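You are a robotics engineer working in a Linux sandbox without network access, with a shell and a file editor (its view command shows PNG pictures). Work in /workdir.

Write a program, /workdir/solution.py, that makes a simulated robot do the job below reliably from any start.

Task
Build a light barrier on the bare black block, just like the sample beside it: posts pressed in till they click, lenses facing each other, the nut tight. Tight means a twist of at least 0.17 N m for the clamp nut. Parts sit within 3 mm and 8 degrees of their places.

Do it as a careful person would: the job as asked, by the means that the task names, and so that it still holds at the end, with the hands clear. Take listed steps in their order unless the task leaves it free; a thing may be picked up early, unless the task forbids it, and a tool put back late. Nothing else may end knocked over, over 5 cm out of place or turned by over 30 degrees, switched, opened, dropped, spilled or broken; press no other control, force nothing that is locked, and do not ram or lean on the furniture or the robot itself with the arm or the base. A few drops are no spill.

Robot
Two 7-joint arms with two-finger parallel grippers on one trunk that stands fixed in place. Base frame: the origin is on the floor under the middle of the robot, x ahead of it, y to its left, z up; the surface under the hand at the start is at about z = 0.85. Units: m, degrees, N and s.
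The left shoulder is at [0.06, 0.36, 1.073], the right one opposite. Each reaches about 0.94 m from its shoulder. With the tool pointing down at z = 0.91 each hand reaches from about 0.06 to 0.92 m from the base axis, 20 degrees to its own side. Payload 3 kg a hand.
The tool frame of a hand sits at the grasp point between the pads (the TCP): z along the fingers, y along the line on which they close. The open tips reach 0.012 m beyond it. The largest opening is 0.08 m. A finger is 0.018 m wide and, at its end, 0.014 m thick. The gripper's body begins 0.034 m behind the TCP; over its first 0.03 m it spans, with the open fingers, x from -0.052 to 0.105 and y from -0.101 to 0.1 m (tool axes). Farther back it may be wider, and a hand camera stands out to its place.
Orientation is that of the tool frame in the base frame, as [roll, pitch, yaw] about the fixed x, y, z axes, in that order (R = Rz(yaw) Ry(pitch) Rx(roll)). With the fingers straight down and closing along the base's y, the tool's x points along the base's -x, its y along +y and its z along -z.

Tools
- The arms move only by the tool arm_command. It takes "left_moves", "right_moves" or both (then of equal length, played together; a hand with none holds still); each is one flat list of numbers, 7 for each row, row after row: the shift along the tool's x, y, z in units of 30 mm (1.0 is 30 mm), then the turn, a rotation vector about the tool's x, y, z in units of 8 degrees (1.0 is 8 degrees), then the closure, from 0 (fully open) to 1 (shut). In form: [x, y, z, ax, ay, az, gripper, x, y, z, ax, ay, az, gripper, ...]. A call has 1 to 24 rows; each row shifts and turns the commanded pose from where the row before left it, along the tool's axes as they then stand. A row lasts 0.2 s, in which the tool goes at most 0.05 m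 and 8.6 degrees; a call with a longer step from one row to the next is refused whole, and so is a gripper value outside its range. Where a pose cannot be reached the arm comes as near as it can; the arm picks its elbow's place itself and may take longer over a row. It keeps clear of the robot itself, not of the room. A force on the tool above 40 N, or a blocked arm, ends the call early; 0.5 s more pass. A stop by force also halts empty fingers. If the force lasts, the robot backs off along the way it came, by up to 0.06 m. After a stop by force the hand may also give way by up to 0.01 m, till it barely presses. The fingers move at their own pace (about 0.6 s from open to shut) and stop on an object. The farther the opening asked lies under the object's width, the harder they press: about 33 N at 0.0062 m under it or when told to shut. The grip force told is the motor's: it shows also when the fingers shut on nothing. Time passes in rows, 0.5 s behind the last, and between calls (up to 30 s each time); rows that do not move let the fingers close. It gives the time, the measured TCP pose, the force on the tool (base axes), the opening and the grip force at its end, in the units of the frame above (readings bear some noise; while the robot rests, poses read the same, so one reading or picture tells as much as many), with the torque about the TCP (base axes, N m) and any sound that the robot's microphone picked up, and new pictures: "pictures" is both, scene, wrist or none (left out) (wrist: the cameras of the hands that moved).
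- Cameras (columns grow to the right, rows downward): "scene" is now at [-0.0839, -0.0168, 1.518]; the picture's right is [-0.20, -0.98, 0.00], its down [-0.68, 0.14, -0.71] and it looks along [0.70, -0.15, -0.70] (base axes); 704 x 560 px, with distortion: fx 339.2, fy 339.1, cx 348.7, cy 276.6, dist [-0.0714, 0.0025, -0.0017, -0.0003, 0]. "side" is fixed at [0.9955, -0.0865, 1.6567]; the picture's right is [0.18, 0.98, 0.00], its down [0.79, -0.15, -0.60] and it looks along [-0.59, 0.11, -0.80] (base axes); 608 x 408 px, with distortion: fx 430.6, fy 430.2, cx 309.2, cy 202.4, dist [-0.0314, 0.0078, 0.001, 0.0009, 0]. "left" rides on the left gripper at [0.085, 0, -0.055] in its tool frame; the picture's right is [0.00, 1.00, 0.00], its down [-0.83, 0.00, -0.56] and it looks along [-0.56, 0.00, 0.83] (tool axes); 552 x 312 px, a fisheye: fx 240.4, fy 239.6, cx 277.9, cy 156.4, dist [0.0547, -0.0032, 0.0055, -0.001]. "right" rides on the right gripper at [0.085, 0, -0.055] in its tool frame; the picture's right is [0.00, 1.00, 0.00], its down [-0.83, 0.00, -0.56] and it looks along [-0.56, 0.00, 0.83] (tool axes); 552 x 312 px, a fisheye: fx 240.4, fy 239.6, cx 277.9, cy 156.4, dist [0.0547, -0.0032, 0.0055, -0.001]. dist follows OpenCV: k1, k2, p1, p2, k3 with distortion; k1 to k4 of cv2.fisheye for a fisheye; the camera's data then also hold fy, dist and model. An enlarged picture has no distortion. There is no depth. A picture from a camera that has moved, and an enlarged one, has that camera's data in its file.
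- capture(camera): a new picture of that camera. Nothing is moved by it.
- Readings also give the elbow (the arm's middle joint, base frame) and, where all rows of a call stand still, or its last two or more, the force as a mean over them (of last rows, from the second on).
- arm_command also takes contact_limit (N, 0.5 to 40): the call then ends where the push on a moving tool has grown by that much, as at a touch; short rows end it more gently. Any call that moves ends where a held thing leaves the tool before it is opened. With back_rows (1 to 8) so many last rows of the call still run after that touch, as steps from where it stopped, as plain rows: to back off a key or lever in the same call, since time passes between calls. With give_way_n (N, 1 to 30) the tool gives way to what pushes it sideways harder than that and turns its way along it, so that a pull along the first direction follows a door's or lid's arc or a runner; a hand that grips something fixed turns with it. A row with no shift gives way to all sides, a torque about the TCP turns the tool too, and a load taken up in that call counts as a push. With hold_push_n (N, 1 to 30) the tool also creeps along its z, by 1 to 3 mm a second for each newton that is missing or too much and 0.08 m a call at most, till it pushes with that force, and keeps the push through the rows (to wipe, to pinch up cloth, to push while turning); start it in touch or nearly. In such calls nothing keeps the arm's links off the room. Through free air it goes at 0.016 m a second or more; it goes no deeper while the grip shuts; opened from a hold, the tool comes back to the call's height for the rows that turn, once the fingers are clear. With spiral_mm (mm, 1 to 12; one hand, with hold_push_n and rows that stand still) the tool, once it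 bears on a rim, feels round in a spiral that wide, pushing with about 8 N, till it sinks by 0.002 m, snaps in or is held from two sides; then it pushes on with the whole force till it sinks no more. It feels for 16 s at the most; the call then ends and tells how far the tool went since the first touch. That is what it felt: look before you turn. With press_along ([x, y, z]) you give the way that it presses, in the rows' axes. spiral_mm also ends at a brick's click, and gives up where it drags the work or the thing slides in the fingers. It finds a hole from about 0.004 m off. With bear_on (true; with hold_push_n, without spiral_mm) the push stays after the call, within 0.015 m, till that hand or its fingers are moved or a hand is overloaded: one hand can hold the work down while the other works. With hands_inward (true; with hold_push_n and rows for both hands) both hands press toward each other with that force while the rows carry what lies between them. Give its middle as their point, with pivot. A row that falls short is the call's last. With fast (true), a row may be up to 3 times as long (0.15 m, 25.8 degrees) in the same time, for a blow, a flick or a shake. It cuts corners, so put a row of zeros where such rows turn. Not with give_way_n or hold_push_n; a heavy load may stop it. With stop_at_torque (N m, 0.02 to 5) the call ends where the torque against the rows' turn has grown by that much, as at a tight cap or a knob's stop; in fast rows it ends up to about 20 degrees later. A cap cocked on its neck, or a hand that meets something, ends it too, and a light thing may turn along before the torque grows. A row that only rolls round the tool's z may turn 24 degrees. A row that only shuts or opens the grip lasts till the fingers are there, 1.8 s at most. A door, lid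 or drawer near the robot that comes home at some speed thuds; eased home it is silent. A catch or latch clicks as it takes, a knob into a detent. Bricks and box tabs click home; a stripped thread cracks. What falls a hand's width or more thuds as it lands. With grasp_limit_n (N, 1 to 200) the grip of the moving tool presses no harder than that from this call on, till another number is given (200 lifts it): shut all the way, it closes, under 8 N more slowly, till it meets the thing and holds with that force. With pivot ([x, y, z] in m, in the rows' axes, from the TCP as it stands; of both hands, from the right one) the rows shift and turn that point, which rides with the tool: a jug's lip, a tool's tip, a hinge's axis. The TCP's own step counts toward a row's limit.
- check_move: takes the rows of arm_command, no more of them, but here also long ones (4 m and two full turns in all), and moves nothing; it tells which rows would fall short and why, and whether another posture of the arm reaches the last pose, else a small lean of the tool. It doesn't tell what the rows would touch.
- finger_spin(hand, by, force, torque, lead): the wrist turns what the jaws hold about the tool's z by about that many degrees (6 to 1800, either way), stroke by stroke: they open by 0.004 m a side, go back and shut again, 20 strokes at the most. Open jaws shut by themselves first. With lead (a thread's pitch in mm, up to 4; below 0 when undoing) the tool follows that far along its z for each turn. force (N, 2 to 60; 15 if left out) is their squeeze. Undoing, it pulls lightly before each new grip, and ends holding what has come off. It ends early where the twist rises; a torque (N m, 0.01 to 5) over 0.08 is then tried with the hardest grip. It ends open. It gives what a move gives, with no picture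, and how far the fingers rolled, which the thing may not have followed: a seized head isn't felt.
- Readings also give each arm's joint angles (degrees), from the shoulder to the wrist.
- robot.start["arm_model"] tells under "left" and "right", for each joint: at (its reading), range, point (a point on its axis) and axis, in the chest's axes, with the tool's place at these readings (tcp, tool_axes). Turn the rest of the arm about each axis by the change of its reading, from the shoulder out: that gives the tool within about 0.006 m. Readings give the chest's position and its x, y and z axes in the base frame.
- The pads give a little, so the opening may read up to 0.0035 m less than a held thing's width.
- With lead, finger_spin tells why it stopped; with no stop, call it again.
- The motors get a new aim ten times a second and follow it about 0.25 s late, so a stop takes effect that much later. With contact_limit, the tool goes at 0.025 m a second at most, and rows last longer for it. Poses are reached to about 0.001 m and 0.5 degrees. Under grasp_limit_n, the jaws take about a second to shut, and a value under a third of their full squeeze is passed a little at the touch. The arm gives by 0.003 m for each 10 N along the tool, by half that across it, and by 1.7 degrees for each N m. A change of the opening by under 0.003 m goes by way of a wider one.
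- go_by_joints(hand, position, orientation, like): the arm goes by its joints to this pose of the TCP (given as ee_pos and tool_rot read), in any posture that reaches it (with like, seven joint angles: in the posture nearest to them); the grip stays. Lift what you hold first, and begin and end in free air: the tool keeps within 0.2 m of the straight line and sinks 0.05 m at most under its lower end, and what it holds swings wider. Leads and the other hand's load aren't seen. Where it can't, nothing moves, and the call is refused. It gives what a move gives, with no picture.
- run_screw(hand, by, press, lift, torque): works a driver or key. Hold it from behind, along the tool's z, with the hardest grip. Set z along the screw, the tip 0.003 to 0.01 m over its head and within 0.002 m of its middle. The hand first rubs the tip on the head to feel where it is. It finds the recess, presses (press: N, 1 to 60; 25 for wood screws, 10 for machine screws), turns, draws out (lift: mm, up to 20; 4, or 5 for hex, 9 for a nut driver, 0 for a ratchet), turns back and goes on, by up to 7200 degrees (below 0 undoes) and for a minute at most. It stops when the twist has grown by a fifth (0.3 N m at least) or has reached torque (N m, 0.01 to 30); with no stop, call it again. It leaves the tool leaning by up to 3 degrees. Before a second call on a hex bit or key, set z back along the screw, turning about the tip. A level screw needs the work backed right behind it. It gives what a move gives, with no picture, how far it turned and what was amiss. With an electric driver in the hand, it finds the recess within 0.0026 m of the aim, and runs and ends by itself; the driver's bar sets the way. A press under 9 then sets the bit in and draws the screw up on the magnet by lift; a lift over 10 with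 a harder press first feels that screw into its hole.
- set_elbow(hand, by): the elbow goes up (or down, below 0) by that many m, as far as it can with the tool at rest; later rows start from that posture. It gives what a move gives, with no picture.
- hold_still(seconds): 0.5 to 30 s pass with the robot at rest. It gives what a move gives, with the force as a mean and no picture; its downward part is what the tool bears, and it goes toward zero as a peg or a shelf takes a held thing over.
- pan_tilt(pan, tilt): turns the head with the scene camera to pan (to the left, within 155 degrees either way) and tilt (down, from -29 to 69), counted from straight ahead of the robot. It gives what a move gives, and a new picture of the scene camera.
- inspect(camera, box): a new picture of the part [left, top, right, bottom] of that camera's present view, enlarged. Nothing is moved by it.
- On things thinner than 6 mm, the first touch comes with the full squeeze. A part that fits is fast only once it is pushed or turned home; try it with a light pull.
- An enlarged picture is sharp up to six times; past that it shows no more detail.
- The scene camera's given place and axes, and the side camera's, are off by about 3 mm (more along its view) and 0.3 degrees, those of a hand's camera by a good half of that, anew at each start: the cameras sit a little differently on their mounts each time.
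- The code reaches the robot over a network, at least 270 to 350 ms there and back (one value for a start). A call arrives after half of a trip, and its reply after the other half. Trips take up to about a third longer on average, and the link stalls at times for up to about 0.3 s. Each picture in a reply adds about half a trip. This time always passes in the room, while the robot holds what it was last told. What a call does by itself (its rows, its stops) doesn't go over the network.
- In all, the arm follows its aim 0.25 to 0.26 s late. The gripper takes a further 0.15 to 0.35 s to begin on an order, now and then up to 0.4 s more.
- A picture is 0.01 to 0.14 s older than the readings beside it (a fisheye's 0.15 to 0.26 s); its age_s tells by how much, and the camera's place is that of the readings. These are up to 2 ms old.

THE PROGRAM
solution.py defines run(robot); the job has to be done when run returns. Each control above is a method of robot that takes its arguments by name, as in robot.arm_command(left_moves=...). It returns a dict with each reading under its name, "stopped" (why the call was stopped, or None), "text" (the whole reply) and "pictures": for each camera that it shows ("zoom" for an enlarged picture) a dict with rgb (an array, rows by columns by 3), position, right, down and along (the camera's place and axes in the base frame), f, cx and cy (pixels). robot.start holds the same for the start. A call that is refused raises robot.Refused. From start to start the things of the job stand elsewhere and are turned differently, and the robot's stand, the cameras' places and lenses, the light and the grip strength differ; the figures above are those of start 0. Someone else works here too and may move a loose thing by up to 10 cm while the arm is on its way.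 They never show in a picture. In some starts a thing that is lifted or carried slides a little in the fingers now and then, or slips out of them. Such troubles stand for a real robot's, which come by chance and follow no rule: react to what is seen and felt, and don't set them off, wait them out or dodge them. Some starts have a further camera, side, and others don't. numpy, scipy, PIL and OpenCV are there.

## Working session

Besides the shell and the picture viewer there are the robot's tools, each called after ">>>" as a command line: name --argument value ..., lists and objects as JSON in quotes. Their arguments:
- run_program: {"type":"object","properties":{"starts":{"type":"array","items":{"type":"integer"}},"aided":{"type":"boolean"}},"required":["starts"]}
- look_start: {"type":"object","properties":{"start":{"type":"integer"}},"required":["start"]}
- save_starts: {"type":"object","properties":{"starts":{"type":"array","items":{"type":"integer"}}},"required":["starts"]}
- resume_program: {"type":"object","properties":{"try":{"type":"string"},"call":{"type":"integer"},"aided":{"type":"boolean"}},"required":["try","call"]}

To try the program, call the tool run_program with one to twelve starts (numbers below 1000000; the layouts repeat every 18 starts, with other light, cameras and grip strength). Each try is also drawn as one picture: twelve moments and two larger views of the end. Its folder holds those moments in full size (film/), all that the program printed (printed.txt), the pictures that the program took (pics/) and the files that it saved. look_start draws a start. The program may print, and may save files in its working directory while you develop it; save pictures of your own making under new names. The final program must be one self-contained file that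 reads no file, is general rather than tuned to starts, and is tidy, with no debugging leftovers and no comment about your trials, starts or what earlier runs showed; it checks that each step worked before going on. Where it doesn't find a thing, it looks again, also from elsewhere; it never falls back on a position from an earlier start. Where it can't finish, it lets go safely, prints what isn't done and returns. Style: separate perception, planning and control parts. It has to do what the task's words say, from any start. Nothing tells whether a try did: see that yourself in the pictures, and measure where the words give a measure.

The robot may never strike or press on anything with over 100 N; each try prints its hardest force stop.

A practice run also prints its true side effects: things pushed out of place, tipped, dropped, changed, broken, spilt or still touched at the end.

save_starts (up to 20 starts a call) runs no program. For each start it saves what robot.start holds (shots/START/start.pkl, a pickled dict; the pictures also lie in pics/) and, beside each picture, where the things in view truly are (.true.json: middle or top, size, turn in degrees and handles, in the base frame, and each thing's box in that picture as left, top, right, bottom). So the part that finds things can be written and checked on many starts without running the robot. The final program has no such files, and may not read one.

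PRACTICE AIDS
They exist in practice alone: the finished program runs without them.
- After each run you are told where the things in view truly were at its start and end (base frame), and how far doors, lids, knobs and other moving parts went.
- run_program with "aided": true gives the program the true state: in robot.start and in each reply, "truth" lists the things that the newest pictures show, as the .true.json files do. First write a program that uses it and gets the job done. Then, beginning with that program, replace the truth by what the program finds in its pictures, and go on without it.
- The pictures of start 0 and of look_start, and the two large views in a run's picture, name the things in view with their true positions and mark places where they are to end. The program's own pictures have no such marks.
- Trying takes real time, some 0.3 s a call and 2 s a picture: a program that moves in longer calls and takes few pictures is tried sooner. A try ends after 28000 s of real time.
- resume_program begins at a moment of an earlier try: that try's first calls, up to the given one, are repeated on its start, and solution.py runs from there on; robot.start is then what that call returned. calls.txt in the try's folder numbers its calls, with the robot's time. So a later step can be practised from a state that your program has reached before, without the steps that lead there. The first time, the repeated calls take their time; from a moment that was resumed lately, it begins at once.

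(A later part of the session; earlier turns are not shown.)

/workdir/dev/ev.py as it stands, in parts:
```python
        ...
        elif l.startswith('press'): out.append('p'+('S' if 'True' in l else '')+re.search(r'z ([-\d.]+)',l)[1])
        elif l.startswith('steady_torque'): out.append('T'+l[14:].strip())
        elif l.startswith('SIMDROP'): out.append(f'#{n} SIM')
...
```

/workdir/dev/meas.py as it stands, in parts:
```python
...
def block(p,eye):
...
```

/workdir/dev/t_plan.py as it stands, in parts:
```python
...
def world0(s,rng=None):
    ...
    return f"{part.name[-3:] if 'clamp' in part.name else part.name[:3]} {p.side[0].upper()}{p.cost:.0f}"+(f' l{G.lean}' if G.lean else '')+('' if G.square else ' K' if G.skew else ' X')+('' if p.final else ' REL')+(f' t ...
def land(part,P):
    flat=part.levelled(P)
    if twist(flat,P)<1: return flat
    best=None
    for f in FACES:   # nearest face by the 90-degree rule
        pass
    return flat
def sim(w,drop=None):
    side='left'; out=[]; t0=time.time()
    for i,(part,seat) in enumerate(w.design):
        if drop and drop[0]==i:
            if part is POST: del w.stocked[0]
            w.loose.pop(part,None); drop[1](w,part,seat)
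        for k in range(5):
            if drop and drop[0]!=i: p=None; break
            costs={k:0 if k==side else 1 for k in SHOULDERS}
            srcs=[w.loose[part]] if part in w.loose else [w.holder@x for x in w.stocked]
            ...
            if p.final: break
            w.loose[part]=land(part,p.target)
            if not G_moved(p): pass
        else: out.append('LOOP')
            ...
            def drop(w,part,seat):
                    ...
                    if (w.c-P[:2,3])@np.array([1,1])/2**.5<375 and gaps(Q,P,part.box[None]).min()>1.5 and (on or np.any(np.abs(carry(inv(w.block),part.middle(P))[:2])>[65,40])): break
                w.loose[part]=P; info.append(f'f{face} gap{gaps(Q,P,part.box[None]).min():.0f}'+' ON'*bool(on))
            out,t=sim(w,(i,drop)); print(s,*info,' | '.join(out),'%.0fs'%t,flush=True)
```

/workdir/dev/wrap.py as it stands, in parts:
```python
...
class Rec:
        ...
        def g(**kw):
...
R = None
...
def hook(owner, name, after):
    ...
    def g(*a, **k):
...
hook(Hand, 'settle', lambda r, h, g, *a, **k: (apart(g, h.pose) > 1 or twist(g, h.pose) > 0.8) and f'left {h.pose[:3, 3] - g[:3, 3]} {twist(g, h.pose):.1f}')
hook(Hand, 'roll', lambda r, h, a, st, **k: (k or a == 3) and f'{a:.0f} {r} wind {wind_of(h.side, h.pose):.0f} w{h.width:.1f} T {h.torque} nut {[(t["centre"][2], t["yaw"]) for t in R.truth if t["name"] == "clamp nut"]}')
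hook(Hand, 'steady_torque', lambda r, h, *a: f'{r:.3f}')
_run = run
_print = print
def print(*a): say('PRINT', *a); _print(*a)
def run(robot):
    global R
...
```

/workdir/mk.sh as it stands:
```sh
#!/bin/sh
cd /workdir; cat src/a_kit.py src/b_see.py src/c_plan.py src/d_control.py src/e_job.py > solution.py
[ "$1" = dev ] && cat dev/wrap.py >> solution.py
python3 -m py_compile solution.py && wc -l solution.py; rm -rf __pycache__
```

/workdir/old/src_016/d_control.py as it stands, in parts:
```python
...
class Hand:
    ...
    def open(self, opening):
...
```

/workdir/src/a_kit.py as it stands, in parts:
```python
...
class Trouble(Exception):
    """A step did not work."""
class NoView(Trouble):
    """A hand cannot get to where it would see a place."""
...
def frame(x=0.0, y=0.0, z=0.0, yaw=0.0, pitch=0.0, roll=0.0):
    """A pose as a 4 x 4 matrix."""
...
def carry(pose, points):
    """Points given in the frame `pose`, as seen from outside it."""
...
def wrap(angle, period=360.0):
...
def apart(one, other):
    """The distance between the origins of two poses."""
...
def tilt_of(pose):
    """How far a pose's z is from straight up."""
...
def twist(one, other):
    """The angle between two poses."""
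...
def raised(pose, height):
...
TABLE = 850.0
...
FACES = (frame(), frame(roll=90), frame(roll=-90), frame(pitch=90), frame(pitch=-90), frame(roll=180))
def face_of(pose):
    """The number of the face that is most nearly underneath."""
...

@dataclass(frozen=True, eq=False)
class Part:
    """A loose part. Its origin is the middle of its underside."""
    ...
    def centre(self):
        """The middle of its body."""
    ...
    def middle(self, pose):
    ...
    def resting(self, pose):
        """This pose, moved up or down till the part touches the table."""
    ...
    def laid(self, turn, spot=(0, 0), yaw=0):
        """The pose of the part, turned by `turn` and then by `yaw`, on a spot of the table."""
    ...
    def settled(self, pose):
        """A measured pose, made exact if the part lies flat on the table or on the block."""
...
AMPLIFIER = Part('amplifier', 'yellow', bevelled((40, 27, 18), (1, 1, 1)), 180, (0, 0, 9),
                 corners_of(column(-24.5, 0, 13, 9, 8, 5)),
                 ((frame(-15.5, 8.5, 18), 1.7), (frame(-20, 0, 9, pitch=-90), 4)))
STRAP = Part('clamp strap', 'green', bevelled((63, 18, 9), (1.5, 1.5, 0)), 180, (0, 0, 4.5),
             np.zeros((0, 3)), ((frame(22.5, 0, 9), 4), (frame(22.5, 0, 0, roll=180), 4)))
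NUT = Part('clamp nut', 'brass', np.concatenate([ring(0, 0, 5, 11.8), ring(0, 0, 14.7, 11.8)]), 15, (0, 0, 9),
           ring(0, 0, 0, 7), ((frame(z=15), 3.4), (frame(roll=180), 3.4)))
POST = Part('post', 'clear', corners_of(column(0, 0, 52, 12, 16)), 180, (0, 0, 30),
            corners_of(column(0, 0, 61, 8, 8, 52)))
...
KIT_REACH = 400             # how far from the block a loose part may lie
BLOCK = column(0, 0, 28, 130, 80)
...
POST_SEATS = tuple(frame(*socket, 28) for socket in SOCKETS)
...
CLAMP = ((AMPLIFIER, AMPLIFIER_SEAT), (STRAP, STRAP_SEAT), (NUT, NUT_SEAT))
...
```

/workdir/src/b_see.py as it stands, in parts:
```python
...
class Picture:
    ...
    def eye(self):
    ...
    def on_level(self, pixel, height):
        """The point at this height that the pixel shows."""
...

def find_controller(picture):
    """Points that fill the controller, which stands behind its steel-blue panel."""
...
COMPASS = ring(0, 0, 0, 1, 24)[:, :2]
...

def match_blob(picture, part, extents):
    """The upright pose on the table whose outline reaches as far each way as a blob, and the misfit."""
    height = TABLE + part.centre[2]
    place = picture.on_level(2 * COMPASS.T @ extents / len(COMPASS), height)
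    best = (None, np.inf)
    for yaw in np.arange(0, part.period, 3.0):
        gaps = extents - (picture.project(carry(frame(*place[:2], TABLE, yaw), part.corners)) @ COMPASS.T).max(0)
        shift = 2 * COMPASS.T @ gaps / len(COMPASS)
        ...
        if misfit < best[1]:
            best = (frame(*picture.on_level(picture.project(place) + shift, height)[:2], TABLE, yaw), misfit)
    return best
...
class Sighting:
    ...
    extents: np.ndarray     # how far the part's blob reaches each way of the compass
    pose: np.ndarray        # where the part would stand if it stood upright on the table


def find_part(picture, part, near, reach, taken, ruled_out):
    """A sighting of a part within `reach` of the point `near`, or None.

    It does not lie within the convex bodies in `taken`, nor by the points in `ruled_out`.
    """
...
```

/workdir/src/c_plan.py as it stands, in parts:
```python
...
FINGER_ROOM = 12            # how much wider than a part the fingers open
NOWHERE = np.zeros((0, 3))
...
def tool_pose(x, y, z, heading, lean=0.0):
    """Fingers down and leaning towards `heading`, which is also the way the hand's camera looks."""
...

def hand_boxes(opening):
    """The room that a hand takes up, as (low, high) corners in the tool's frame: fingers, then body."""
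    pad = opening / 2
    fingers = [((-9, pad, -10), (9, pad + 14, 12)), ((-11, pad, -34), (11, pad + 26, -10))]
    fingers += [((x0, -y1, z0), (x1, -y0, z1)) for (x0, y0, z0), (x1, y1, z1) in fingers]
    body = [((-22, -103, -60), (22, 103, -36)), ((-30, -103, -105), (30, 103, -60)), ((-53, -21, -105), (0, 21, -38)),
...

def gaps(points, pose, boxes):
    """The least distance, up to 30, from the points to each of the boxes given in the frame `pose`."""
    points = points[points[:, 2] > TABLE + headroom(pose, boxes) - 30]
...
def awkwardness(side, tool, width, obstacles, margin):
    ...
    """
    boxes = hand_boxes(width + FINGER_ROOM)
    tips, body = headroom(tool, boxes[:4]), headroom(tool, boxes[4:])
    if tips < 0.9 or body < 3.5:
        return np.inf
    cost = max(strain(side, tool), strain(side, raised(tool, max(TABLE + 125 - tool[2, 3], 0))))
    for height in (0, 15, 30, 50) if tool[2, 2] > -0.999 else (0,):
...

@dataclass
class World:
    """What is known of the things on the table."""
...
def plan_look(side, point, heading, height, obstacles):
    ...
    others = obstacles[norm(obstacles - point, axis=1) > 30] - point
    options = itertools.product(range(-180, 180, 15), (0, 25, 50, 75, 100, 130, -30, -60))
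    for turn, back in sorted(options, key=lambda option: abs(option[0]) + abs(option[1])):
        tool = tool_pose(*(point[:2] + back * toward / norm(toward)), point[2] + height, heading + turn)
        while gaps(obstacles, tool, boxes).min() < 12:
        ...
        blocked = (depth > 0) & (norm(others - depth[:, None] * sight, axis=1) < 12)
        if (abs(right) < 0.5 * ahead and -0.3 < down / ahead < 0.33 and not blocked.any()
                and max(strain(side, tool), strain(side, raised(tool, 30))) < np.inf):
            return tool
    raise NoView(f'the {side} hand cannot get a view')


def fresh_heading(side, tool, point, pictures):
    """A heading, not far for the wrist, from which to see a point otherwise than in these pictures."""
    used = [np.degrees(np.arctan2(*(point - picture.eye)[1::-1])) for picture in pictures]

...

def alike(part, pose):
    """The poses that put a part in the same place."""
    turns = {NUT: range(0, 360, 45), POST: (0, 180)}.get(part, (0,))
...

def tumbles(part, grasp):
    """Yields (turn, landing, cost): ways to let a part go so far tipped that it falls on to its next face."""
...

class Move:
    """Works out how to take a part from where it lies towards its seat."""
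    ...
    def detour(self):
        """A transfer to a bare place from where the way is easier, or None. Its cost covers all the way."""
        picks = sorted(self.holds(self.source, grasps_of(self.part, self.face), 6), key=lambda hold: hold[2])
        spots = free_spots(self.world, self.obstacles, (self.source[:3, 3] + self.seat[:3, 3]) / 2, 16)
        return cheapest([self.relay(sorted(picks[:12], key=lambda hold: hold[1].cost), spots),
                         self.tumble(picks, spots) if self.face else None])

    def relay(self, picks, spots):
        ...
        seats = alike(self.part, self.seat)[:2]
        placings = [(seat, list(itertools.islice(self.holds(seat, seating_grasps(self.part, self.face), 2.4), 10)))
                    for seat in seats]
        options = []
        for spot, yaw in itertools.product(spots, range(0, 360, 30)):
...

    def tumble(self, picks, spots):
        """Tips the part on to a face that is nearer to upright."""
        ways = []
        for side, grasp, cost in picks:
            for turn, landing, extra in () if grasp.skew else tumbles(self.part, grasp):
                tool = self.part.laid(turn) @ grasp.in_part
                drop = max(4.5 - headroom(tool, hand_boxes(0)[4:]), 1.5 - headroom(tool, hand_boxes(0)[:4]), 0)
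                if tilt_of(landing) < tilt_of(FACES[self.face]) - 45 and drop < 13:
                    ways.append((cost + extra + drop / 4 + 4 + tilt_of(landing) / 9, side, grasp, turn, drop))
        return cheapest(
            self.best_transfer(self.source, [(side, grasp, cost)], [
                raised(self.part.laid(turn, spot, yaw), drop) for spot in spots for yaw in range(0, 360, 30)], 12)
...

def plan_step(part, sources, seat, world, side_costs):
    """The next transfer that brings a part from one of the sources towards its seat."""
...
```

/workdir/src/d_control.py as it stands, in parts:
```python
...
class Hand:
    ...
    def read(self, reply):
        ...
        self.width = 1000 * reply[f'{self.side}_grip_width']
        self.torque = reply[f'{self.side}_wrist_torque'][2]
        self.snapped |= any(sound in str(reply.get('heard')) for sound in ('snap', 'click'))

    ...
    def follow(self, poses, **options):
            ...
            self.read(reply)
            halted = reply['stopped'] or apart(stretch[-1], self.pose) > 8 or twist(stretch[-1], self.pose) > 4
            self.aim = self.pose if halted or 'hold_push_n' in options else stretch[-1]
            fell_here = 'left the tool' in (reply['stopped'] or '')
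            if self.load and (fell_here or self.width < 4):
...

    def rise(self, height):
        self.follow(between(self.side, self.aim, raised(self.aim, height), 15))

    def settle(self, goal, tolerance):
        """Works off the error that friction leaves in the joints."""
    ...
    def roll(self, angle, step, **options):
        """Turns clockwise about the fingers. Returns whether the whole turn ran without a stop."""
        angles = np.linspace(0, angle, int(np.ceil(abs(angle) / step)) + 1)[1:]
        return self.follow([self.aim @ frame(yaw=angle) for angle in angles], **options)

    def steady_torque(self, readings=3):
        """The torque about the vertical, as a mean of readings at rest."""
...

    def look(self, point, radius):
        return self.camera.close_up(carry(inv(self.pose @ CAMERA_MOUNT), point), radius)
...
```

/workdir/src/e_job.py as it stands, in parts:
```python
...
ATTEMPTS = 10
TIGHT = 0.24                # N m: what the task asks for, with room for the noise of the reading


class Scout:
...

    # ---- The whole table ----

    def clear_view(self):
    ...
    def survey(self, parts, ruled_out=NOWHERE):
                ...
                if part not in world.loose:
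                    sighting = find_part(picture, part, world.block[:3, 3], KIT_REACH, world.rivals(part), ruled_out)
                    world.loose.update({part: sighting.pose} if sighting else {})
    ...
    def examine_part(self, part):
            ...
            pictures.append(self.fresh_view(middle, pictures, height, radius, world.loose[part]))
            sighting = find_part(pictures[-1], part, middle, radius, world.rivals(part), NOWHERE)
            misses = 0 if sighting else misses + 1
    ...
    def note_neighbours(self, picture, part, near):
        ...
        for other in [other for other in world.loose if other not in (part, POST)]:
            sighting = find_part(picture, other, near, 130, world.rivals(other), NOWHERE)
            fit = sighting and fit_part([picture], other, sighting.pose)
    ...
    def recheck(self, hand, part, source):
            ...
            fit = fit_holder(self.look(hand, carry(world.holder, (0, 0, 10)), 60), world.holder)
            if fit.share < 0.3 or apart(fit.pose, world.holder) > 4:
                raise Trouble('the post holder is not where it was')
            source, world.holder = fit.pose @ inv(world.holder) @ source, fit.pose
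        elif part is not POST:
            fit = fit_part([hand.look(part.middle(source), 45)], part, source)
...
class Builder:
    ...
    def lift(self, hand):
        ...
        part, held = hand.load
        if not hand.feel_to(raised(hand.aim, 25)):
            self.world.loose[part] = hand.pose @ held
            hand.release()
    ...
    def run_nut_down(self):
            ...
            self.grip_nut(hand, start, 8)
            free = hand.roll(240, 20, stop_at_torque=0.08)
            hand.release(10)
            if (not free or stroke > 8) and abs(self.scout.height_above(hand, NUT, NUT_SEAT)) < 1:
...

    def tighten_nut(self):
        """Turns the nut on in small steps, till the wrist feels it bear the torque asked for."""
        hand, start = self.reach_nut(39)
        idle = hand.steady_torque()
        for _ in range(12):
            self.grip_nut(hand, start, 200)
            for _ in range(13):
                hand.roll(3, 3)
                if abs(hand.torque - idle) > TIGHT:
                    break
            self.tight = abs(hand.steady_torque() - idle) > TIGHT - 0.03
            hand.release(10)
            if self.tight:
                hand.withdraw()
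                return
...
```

View /workdir/pics/a.png

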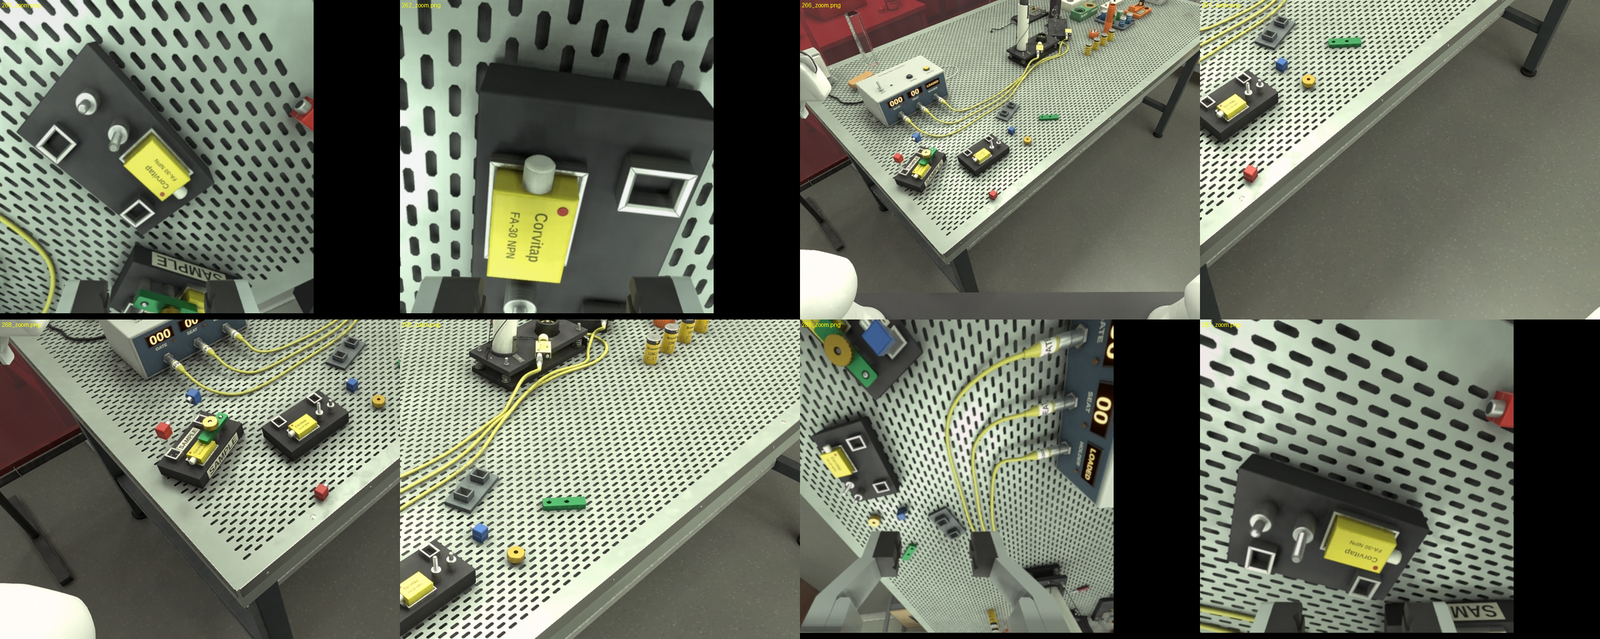

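```bash
cd /workdir && python3 - <<'E'
import re
def sub(f,a,b,n=1):
    s=open(f).read(); assert s.count(a)>=1,(f,a); assert n!=1 or s.count(a)==1,(f,a,s.count(a)); open(f,'w').write(s.replace(a,b))
B,C,D,J=['src/'+n+'.py' for n in('b_see','c_plan','d_control','e_job')]
# blobs on the block
sub(B,'''def match_blob(picture, part, extents):
    """The upright pose on the table whose outline reaches as far each way as a blob, and the misfit."""
    height = TABLE + part.centre[2]
    place = picture.on_level(2 * COMPASS.T @ extents / len(COMPASS), height)
''','''def level_at(picture, pixel, blocks):
    """The height of what a pixel shows: the top of one of the blocks, or else the table."""
    point = picture.on_level(pixel, TABLE + BLOCK[1, 2])
    on_block = any(np.all(np.abs(carry(inv(block), point)[:2]) < BLOCK[1, :2]) for block in blocks)
    return point[2] if on_block else TABLE


def match_blob(picture, part, extents, blocks):
    """The upright pose whose outline reaches as far each way as a blob, and the misfit."""
    pixel = 2 * COMPASS.T @ extents / len(COMPASS)
    level = level_at(picture, pixel, blocks)
    height = level + part.centre[2]
    place = picture.on_level(pixel, height)
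''')
sub(B,"carry(frame(*place[:2], TABLE, yaw), part.corners)","carry(frame(*place[:2], level, yaw), part.corners)")
sub(B,"height)[:2], TABLE, yaw), misfit)","height)[:2], level, yaw), misfit)")
sub(B,"# where the part would stand if it stood upright on the table","# where the part would stand if it stood upright")
sub(B,"def find_part(picture, part, near, reach, taken, ruled_out):","def find_part(picture, part, near, reach, blocks, taken, ruled_out):")
sub(B,"match_blob(picture, part, extents)\n","match_blob(picture, part, extents, blocks)\n")
sub(B,"It does not lie within the convex","It may lie on one of the `blocks`, but not within the convex")
sub(J,'''    # ---- The whole table ----
''','''    def sight(self, picture, part, near, reach, ruled_out=NOWHERE):
        world = self.world
        return find_part(picture, part, near, reach, (world.block, world.sample), world.rivals(part), ruled_out)

    # ---- The whole table ----
''')
sub(J,"find_part(picture, part, world.block[:3, 3], KIT_REACH, world.rivals(part), ruled_out)","self.sight(picture, part, world.block[:3, 3], KIT_REACH, ruled_out)")
sub(J,"find_part(pictures[-1], part, middle, radius, world.rivals(part), NOWHERE)","self.sight(pictures[-1], part, middle, radius)")
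sub(J,"find_part(picture, other, near, 130, world.rivals(other), NOWHERE)","self.sight(picture, other, near, 130)")
# swept fingers
sub(C,'''def hand_boxes(opening):
    """The room that a hand takes up, as (low, high) corners in the tool's frame: fingers, then body."""
    pad = opening / 2
    fingers = [((-9, pad, -10), (9, pad + 14, 12)), ((-11, pad, -34), (11, pad + 26, -10))]
''','''def hand_boxes(opening, stroke=0):
    """The room that a hand takes up, as (low, high) corners in the tool's frame: fingers, then body.

    The fingers may open further by `stroke`.
    """
    shut, wide = opening / 2, (opening + stroke) / 2
    fingers = [((-9, shut, -10), (9, wide + 14, 12)), ((-11, shut, -34), (11, wide + 26, -10))]
''')
sub(C,"    boxes = hand_boxes(width + FINGER_ROOM)\n","    boxes = hand_boxes(width, FINGER_ROOM)\n")
# views: a blocked one is better than none
sub(C,'''    options = itertools.product(range(-180, 180, 15), (0, 25, 50, 75, 100, 130, -30, -60))
''','''    options = itertools.product(range(-180, 180, 15), (0, 25, 50, 75, 100, 130, -30, -60))
    views = []
''')
sub(C,'''        if (abs(right) < 0.5 * ahead and -0.3 < down / ahead < 0.33 and not blocked.any()
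                and max(strain(side, tool), strain(side, raised(tool, 30))) < np.inf):
            return tool
    raise NoView(f'the {side} hand cannot get a view')
''','''        if (abs(right) < 0.5 * ahead and -0.3 < down / ahead < 0.33
                and max(strain(side, tool), strain(side, raised(tool, 30))) < np.inf):
            views.append((blocked.sum(), tool))
            if not blocked.any():
                break
    if not views:
        raise NoView(f'the {side} hand cannot get a view')
    return min(views, key=lambda view: view[0])[1]
''')
# holder recheck
sub(J,'''            if fit.share < 0.3 or apart(fit.pose, world.holder) > 4:
                raise Trouble('the post holder is not where it was')
            source, world.holder = fit.pose @ inv(world.holder) @ source, fit.pose
''','''            if fit.share < 0.25 or fit.share > 0.6 and apart(fit.pose, world.holder) > 4:
                raise Trouble('the post holder is not where it was')
            if fit.share > 0.6:
                source, world.holder = fit.pose @ inv(world.holder) @ source, fit.pose
''')
sub(J,'''        if not hand.feel_to(raised(hand.aim, 25)):
''','''        clear = raised(hand.aim, 25)
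        if not (hand.feel_to(clear) or hand.feel_to(clear)):    # a first stop may only be a push that ends
''')
# tightening
s=open(J).read(); a=s.index("    def tighten_nut"); b=s.index("def run(robot)")
s=s[:a]+'''    def tighten_nut(self):
        """Turns the nut with the hardest grip, till a fresh grip meets the torque almost at once."""
        hand, start = self.reach_nut(36)
        for torque in TORQUES:
            self.grip_nut(hand, start, 200)
            self.tight = hand.twist_against(torque, 36, 2) < 12
            hand.release(10)
            if self.tight:
                hand.withdraw()
                return
        raise Trouble('the nut does not get tight')


'''+s[b:]
s=s.replace('''TIGHT = 0.24                # N m: what the task asks for, with room for the noise of the reading
''','''TORQUES = 4 * [0.28] + 2 * [0.25] + 2 * [0.22]    # N m: well above what is asked, and less if the pads slip
''')
s=s.replace('''            free = hand.roll(240, 20, stop_at_torque=0.08)
''','''            free = hand.twist_against(0.08, 240, 20) == np.inf
''')
open(J,'w').write(s)
s=open(D).read(); a=s.index("    def steady_torque"); b=s.index("    def look(")
s=s[:a]+'''    def twist_against(self, torque, angle, step):
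        """Turns clockwise by up to `angle`. Returns after what turn it met the torque; infinite if it did not."""
        start = self.aim
        self.roll(angle, step, stop_at_torque=torque)
        return abs(wrap(heading_of(start) - heading_of(self.pose))) if 'torque' in self.stop else np.inf

'''+s[b:]
s=s.replace("""        self.torque = reply[f'{self.side}_wrist_torque'][2]
""","""        self.stop = reply.get('stopped') or ''
""")
s=s.replace("halted = reply['stopped'] or apart","halted = self.stop or apart").replace("in (reply['stopped'] or '')","in self.stop")
s=s.replace('''        """Turns clockwise about the fingers. Returns whether the whole turn ran without a stop."""''','''        """Turns clockwise about the fingers."""''')
s=s.replace("        return self.follow([self.aim @ frame(yaw=angle)","        self.follow([self.aim @ frame(yaw=angle)")
a=s.index("    def rise("); b=s.index("    def settle(")
s=s[:a]+s[b:]
open(D,'w').write(s)
s=open('dev/wrap.py').read()
a=s.index("hook(Hand, 'roll'"); b=s.index("_run = run")
s=s[:a]+'''hook(Hand, 'twist_against', lambda r, h, t, a, st: f'{t} -> {r:.0f} wind {wind_of(h.side, h.pose):.0f} w{h.width:.1f} nut {[(t["centre"][2], t["yaw"]) for t in R.truth if t["name"] == "clamp nut"]}')
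'''+s[b:]
open('dev/wrap.py','w').write(s)
s=open('dev/ev.py').read()
s=s.replace("elif l.startswith('steady_torque'): out.append('T'+l[14:].strip())","elif l.startswith('twist_against 0.2'): out.append('T'+l.split()[1][2:]+':'+l.split()[3])")
open('dev/ev.py','w').write(s)
E
cat > dev/t_dbg.py <<'E'
from t_plan import *
w=world0(3); w.mounted=list(CLAMP); [w.loose.pop(p) for p,_ in CLAMP]
seat=w.block@POST_SEATS[0]
for face in (1,3):
    src=POST.laid(FACES[face],w.block[:2,3]+[-60,-100],0); w.loose[POST]=src
    m=Move(POST,src,seat,w,{'left':0,'right':0}); G=seating_grasps(POST,face); print(face,len(G),sorted({(g.lean,round(180-tilt_of(g.in_part))) for g in G}))
    for s in alike(POST,seat):
        H=list(m.holds(s,G,2.4)); print('  seat holds',len(H),[(sd[0],g.lean,round(180-tilt_of(g.in_part)),g.in_part[:3,3].round(),round(c,1)) for sd,g,c in H[:12]])
    n=0
    for yaw in range(0,360,30):
        H=list(m.holds(POST.laid(FACES[face],src[:2,3],yaw),G,6)); print('  ',yaw,len(H),sorted({(sd[0],g.lean) for sd,g,c in H}))
E
cd dev; timeout 300 python3 t_dbg.py
```

```text
1 424 [(-43, 43), (-43, 47), (-35, 35), (-35, 55), (-29, 29), (-29, 61), (-22, 22), (-22, 68), (22, 22), (22, 68), (29, 29), (29, 61), (35, 35), (35, 55), (43, 43), (43, 47)]
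  seat holds 266 [('l', 22, 22, array([ 0.,  0., 36.]), np.float64(4.7)), ('r', 22, 22, array([ 0.,  0., 36.]), np.float64(3.9)), ('l', -22, 22, array([ 0.,  0., 36.]), np.float64(3.9)), ('l', 22, 22, array([ 0.,  0., 38.]), np.float64(4.7)), ('r', 22, 22, array([ 0.,  0., 38.]), np.float64(4.0)), ('l', -22, 22, array([ 0.,  0., 38.]), np.float64(4.0)), ('l', 22, 22, array([ 0.,  0., 40.]), np.float64(4.8)), ('r', 22, 22, array([ 0.,  0., 40.]), np.float64(4.0)), ('l', -22, 22, array([ 0.,  0., 40.]), np.float64(4.0)), ('l', 22, 22, array([ 0.,  0., 41.]), np.float64(4.8)), ('r', 22, 22, array([ 0.,  0., 41.]), np.float64(4.0)), ('l', -22, 22, array([ 0.,  0., 41.]), np.float64(4.0))]
  seat holds 222 [('l', 22, 22, array([ 0.,  0., 36.]), np.float64(3.9)), ('l', -22, 22, array([ 0.,  0., 36.]), np.float64(4.4)), ('r', -22, 22, array([ 0.,  0., 36.]), np.float64(3.9)), ('l', 22, 22, array([ 0.,  0., 38.]), np.float64(4.0)), ('l', -22, 22, array([ 0.,  0., 38.]), np.float64(4.5)), ('r', -22, 22, array([ 0.,  0., 38.]), np.float64(4.0)), ('l', 22, 22, array([ 0.,  0., 40.]), np.float64(4.0)), ('l', -22, 22, array([ 0.,  0., 40.]), np.float64(4.5)), ('r', -22, 22, array([ 0.,  0., 40.]), np.float64(4.0)), ('l', 22, 22, array([ 0.,  0., 41.]), np.float64(4.0)), ('l', -22, 22, array([ 0.,  0., 41.]), np.float64(4.5)), ('r', -22, 22, array([ 0.,  0., 41.]), np.float64(4.0))]
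   0 0 []
   30 197 [('l', -35), ('l', -29), ('l', -22), ('r', -35), ('r', -29), ('r', -22), ('r', 22)]
   60 0 []
   90 0 []
   120 10 [('l', -22), ('r', -22)]
   150 0 []
   180 6 [('r', -29), ('r', -22)]
   210 0 []
   240 0 []
   270 350 [('l', -43), ('l', -35), ('l', -29), ('l', -22), ('l', 22), ('r', -43), ('r', -35), ('r', -29), ('r', -22), ('r', 22)]
   300 350 [('l', -43), ('l', -35), ('l', -29), ('l', -22), ('l', 22), ('r', -43), ('r', -35), ('r', -29), ('r', -22), ('r', 22)]
   330 78 [('l', -43), ('l', -35), ('l', -29), ('l', -22), ('r', 22)]
3 312 [(-43, 43), (-43, 47), (-35, 35), (-35, 55), (-29, 29), (-29, 61), (-22, 22), (-22, 68), (22, 22), (22, 68), (29, 29), (29, 61), (35, 35), (35, 55), (43, 43), (43, 47)]
  seat holds 306 [('l', 22, 22, array([ 0.,  0., 36.]), np.float64(4.7)), ('r', 22, 22, array([ 0.,  0., 36.]), np.float64(4.2)), ('l', -22, 22, array([ 0.,  0., 36.]), np.float64(4.2)), ('r', -22, 22, array([ 0.,  0., 36.]), np.float64(4.2)), ('l', 22, 22, array([ 0.,  0., 38.]), np.float64(4.7)), ('r', 22, 22, array([ 0.,  0., 38.]), np.float64(4.2)), ('l', -22, 22, array([ 0.,  0., 38.]), np.float64(4.2)), ('r', -22, 22, array([ 0.,  0., 38.]), np.float64(4.2)), ('l', 22, 22, array([ 0.,  0., 40.]), np.float64(4.7)), ('r', 22, 22, array([ 0.,  0., 40.]), np.float64(4.3)), ('l', -22, 22, array([ 0.,  0., 40.]), np.float64(4.3)), ('r', -22, 22, array([ 0.,  0., 40.]), np.float64(4.3))]
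  seat holds 268 [('l', 22, 22, array([ 0.,  0., 36.]), np.float64(4.2)), ('r', 22, 22, array([ 0.,  0., 36.]), np.float64(4.2)), ('l', -22, 22, array([ 0.,  0., 36.]), np.float64(4.7)), ('r', -22, 22, array([ 0.,  0., 36.]), np.float64(4.2)), ('l', 22, 22, array([ 0.,  0., 38.]), np.float64(4.2)), ('r', 22, 22, array([ 0.,  0., 38.]), np.float64(4.2)), ('l', -22, 22, array([ 0.,  0., 38.]), np.float64(4.7)), ('r', -22, 22, array([ 0.,  0., 38.]), np.float64(4.2)), ('l', 22, 22, array([ 0.,  0., 40.]), np.float64(4.3)), ('r', 22, 22, array([ 0.,  0., 40.]), np.float64(4.3)), ('l', -22, 22, array([ 0.,  0., 40.]), np.float64(4.7)), ('r', -22, 22, array([ 0.,  0., 40.]), np.float64(4.3))]
   0 56 [('l', -29), ('l', -22), ('r', -29), ('r', -22)]
   30 92 [('l', -35), ('l', -29), ('l', -22), ('r', -35), ('r', -29), ('r', -22)]
   60 94 [('l', -35), ('l', -29), ('l', -22), ('r', -43), ('r', -35), ('r', -29), ('r', -22)]
   90 46 [('r', -35), ('r', -29), ('r', -22)]
   120 76 [('l', 22), ('r', -35), ('r', -29), ('r', -22)]
   150 176 [('l', -43), ('l', -35), ('l', -29), ('l', -22), ('l', 22), ('r', -43), ('r', -35), ('r', -29), ('r', -22), ('r', 22)]
   180 210 [('l', -43), ('l', -35), ('l', -29), ('l', -22), ('l', 22), ('r', -43), ('r', -35), ('r', -29), ('r', -22), ('r', 22)]
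   210 210 [('l', -43), ('l', -35), ('l', -29), ('l', -22), ('l', 22), ('r', -43), ('r', -35), ('r', -29), ('r', -22), ('r', 22)]
   240 105 [('l', -43), ('l', -35), ('l', -29), ('l', -22), ('r', 22)]
   270 105 [('l', -43), ('l', -35), ('l', -29), ('l', -22), ('r', 22)]
   300 86 [('l', -35), ('l', -29), ('l', -22), ('r', -35), ('r', -29), ('r', -22), ('r', 22)]
   330 108 [('l', -35), ('l', -29), ('l', -22), ('l', 22), ('r', -35), ('r', -29), ('r', -22), ('r', 22)]
```

```bash
cd /workdir && python3 - <<'E'
def sub(f,a,b,n=1):
    s=open(f).read(); assert s.count(a)>=1,(f,a); assert n!=1 or s.count(a)==1,(f,a,s.count(a)); open(f,'w').write(s.replace(a,b))
C='src/c_plan.py'
sub(C,'''        placings = [(seat, list(itertools.islice(self.holds(seat, seating_grasps(self.part, self.face), 2.4), 10)))
                    for seat in seats]
''','''        lying = self.part.laid(FACES[self.face])
        grasps = [grasp for grasp in seating_grasps(self.part, self.face)
                  if clears_table(lying @ grasp.in_part, hand_boxes(grasp.width))]
        placings = [(seat, varied(self.holds(seat, grasps, 2.4))) for seat in seats]
''')
sub(C,'''        return cheapest([self.relay(sorted(picks[:12], key=lambda hold: hold[1].cost), spots),
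                         self.tumble(picks, spots) if self.face else None])
''','''        return cheapest([self.relay(varied(picks), spots), self.tumble(picks, spots) if self.face else None])
''')
sub(C,'''        picks = sorted(self.holds(self.source, grasps_of(self.part, self.face), 6), key=lambda hold: hold[2])
''','''        picks = list(self.holds(self.source, grasps_of(self.part, self.face), 6))
''')
sub(C,'''def alike(part, pose):
''','''def varied(holds, count=10):
    """The cheapest holds that differ in the hand or in the way it points, the plainest grasp first."""
    kept = []
    for side, grasp, cost in sorted(holds, key=lambda hold: hold[2]):
        if len(kept) < count and all(side != other[0] or twist(grasp.in_part, other[1].in_part) > 10 for other in kept):
            kept.append((side, grasp, cost))
    return sorted(kept, key=lambda hold: hold[1].cost)


def alike(part, pose):
''')
sub(C,'''def gaps(points, pose, boxes):
''','''def clears_table(tool, boxes):
    return headroom(tool, boxes[:4]) >= 0.9 and headroom(tool, boxes[4:]) >= 3.5


def gaps(points, pose, boxes):
''')
sub(C,'''    tips, body = headroom(tool, boxes[:4]), headroom(tool, boxes[4:])
    if tips < 0.9 or body < 3.5:
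        return np.inf
''','''    if not clears_table(tool, boxes):
        return np.inf
    tips, body = headroom(tool, boxes[:4]), headroom(tool, boxes[4:])
''')
s=open('dev/t_plan.py').read()
a=s.index('def land('); b=s.index('def sim(')
s=s[:a]+'''def land(part,P):
    P=part.resting(P)
    for _ in range(400):
        pts=carry(P,part.hull); c=part.middle(P); low=pts[pts[:,2]<TABLE+0.12][:,:2]
        hull=cv2.convexHull(np.float32(low))[:,0]
        if len(hull)>2 and cv2.pointPolygonTest(hull,(float(c[0]),float(c[1])),True)>0: break
        best=None
        for a,b in zip(hull,np.roll(hull,-1,0)):
            t=np.clip((c[:2]-a)@(b-a)/max((b-a)@(b-a),1e-9),0,1); q=a+t*(b-a)
            if best is None or norm(c[:2]-q)<norm(c[:2]-best): best=q
        d=c[:2]-best
        if norm(d)<0.05: break
        d/=norm(d); M=frame(*best,TABLE); Rm=np.eye(4); Rm[:3,:3]=Rotation.from_rotvec(np.array([-d[1],d[0],0])*0.3,degrees=True).as_matrix()
        P=part.resting(M@Rm@inv(M)@P)
    return part.settled(P)
'''+s[b:]
s=s.replace("w.loose[part]=land(part,p.target)\n","w.loose[part]=land(part,p.target); out[-1]+=f'>f{face_of(w.loose[part])}'\n")
s=s.replace("w.loose[part]=P; info","w.loose[part]=P=part.settled(P); info")
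open('dev/t_plan.py','w').write(s)
E
cd dev; ls /tmp/table*.pkl | wc -l; (timeout 560 python3 t_plan.py 0 27 > /tmp/p1.txt 2>&1 & timeout 560 python3 t_plan.py 27 54 > /tmp/p2.txt 2>&1; wait); cat /tmp/p1.txt /tmp/p2.txt
```

```text
14
0 f4 gap30 amp L11 REL t49>f0 | amp L8 l-8 31s
1 f0 gap14 rap R8 1s
2 f5 gap3 nut L30 l22 REL t55>f4 | nut L20 K REL>f4 | nut L10 l22 t68 27s
3 f1 gap21 pos R16 REL>f1 | pos R10 l-43 t47 27s
4 f1 gap21 pos L14 REL>f1 | pos L10 l22 t68 24s
5 f4 gap14 sen L70 l-43 REL>f4 | sen L12 l22 REL t43>f0 | sen L3 39s
6 f2 gap2 rec NONE 18s
7 f3 gap8 pos L69 REL>f3 | pos L62 REL>f3 | pos L62 REL>f3 | pos L62 REL>f3 | pos L62 REL>f3 | LOOP 47s
8 f1 gap16 pos R15 l8 REL>f1 | pos L10 l22 t68 25s
9 f2 gap8 amp L16 X REL t43>f0 | amp L4 16s
10 f1 gap14 rap L16 REL t43>f0 | rap L5 21s
11 f0 gap30 nut L3 0s
12 f4 gap6 pos L69 l22 REL>f4 | pos L66 REL>f4 | pos L65 l15 REL>f4 | pos L64 l8 REL>f4 | pos L64 l8 REL>f4 | LOOP 76s
13 f3 gap14 pos L29 K REL>f3 | pos R13 l-43 t47 18s
14 f0 gap26 sen L6 l-22 3s
15 f5 gap14 rec R31 l22 X REL t43>f1 | rec R16 l22 X REL t43>f0 | rec R3 37s
16 f3 gap12 pos L15 REL>f3 | pos L11 l22 t68 15s
17 f1 gap2 pos NONE 26s
18 f4 gap16 amp L11 REL t43>f0 | amp L4 28s
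19 f1 gap17 rap L61 REL>f1 | rap L16 l22 REL t43>f0 | rap R5 56s
27 f0 gap2 amp L12 X REL>f0 | amp L3 23s
28 f1 gap26 rap L18 l-15 REL t22>f0 | rap L5 18s
29 f5 gap30 nut L28 l22 REL t55>f4 | nut L12 REL t43>f4 | nut L8 l43 t47 44s
30 f0 gap30 pos L2 1s
31 f3 gap11 pos L25 l-29 REL>f3 | pos R13 l-43 t47 18s
32 f5 gap3 sen L25 l22 REL t49>f3 | sen L11 REL t22>f3 | sen R8 l-35 57s
33 f5 gap30 rec L22 REL t49>f4 | rec L11 l22 REL t43>f0 | rec R4 36s
34 f0 gap23 pos L1 0s
35 f0 gap15 pos L2 0s
36 f1 gap11 amp L66 l8 REL>f1 | amp L18 X REL t43>f0 | amp L7 51s
37 f0 gap10 rap R5 0s
38 f0 gap5 nut L4 2s
39 f3 gap4 pos L20 l22 REL>f3 | pos R11 l-43 t47 14s
40 f3 gap30 pos L18 REL>f3 | pos R15 l-43 t47 17s
41 f4 gap11 sen R66 l8 REL>f4 | sen L17 l8 REL t55>f0 | sen L6 l-22 39s
42 f0 gap5 rec L6 2s
43 f3 gap30 pos L63 REL>f3 | pos L63 REL>f3 | pos L63 REL>f3 | pos L63 REL>f3 | pos L63 REL>f3 | LOOP 97s
44 f4 gap3 pos L26 l15 K REL>f4 | pos L12 l22 t68 20s
45 f4 gap14 amp L13 l-8 REL t49>f0 | amp L3 23s
46 f1 gap11 rap L17 l22 REL t43>f0 | rap L5 26s
47 f0 gap9 nut L4 2s
48 f0 gap8 ON pos R3 1s
49 f0 gap21 pos L1 0s
50 f4 gap17 sen L66 l8 REL>f4 | sen L14 l15 REL t49>f0 | sen L7 l-15 42s
```

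```bash
cd /workdir && python3 - <<'E'
def sub(f,a,b,n=1):
    s=open(f).read(); assert s.count(a)>=1,(f,a); assert n!=1 or s.count(a)==1,(f,a,s.count(a)); open(f,'w').write(s.replace(a,b))
C='src/c_plan.py'
s=open(C).read(); a=s.index("def tumbles("); b=s.index("class Move")
s=s[:a]+'''def toppled(part, turn, nudge):
    """By how much a part that is let go in this turn, give or take `nudge`, pitches till it comes to rest."""
    x, _, z = carry(turn, part.hull - part.centre).T

    def height(pitch):
        return np.max(x * np.sin(np.radians(pitch)) - z * np.cos(np.radians(pitch)))

    pitch, step = nudge, 1 if height(nudge + 1) < height(nudge) else -1
    while height(pitch + step) < height(pitch):
        pitch += step
    return pitch


@functools.lru_cache(None)
def tumbles(part, face, grasp):
    """Lists (turn, drop, cost): ways to let a part go so far tipped that it comes to rest nearer to upright."""
    ways = []
    for lean in () if grasp.skew else (22, 29, 35, 43, -43, -49, -55, -62, -68):
        tool = tool_pose(0, 0, 0, 0, lean)
        turn = tool @ inv(grasp.in_part)
        turn[:3, 3] = 0
        tool, boxes = part.laid(turn) @ grasp.in_part, hand_boxes(0)
        drop = max(4.5 - headroom(tool, boxes[4:]), 1.5 - headroom(tool, boxes[:4]), 0)
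        falls = [toppled(part, turn, nudge) for nudge in (-4, 4)] if drop < 13 else [0, np.inf]
        if abs(falls[1] - falls[0]) < 3:
            tilt = tilt_of(frame(pitch=falls[0]) @ turn)
            if tilt < 5 or tilt < tilt_of(FACES[face]) - 60:
                ways.append((turn, drop, abs(falls[0]) / 15 + drop / 4 + 4 + tilt / 9 + (abs(lean) > 55) * 3))
    return ways


'''+s[b:]
a=s.index("    def tumble(self"); b=s.index("def plan_step")
s=s[:a]+'''    def tumble(self, picks, spots):
        """Tips the part on to a face that is nearer to upright."""
        ways = [(side, grasp, cost + extra, turn, drop) for side, grasp, cost in picks
                for turn, drop, extra in tumbles(self.part, self.face, grasp)]
        return cheapest(
            self.best_transfer(self.source, [(side, grasp, cost)], [
                raised(self.part.laid(turn, spot, yaw), drop) for spot in spots for yaw in range(0, 360, 30)], 12)
            for side, grasp, cost, turn, drop in varied(ways, 6))


'''+s[b:]
s=s.replace('''    for side, grasp, cost in sorted(holds, key=lambda hold: hold[2]):
        if len(kept) < count and all(side != other[0] or twist(grasp.in_part, other[1].in_part) > 10 for other in kept):
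            kept.append((side, grasp, cost))
''','''    for hold in sorted(holds, key=lambda hold: hold[2]):
        if len(kept) < count and all(hold[0] != side or twist(hold[1].in_part, grasp.in_part) > 10
                                     for side, grasp, *_ in kept):
            kept.append(hold)
''')
s=s.replace("@dataclass\nclass Grasp:","@dataclass(frozen=True, eq=False)\nclass Grasp:")
open(C,'w').write(s)
E
cat > dev/t_dbg.py <<'E'
from t_plan import *
for part in (POST,SENDER,NUT,AMPLIFIER,STRAP):
  for face in range(1,6):
    t0=time.time(); lying=part.laid(FACES[face])
    W=[(g.cost+c,g.lean,round(180-tilt_of(t@g.in_part)),round(d),round(tilt_of(frame(pitch=toppled(part,t,0))@t)),g.square) for g in grasps_of(part,face) if clears_table(lying@g.in_part,hand_boxes(g.width)) for t,d,c in tumbles(part,face,g)]
    S={}
    for w in sorted(W): S.setdefault(w[1:3],w)
    print(part.name,face,len(grasps_of(part,face)),len(W),'%.1fs'%(time.time()-t0),[(round(w[0],1),*w[1:5],int(w[5])) for w in list(S.values())[:6]])
E
cd dev; timeout 500 python3 t_dbg.py | sed 's/np.float64//g'
```

```text
(no output)
```

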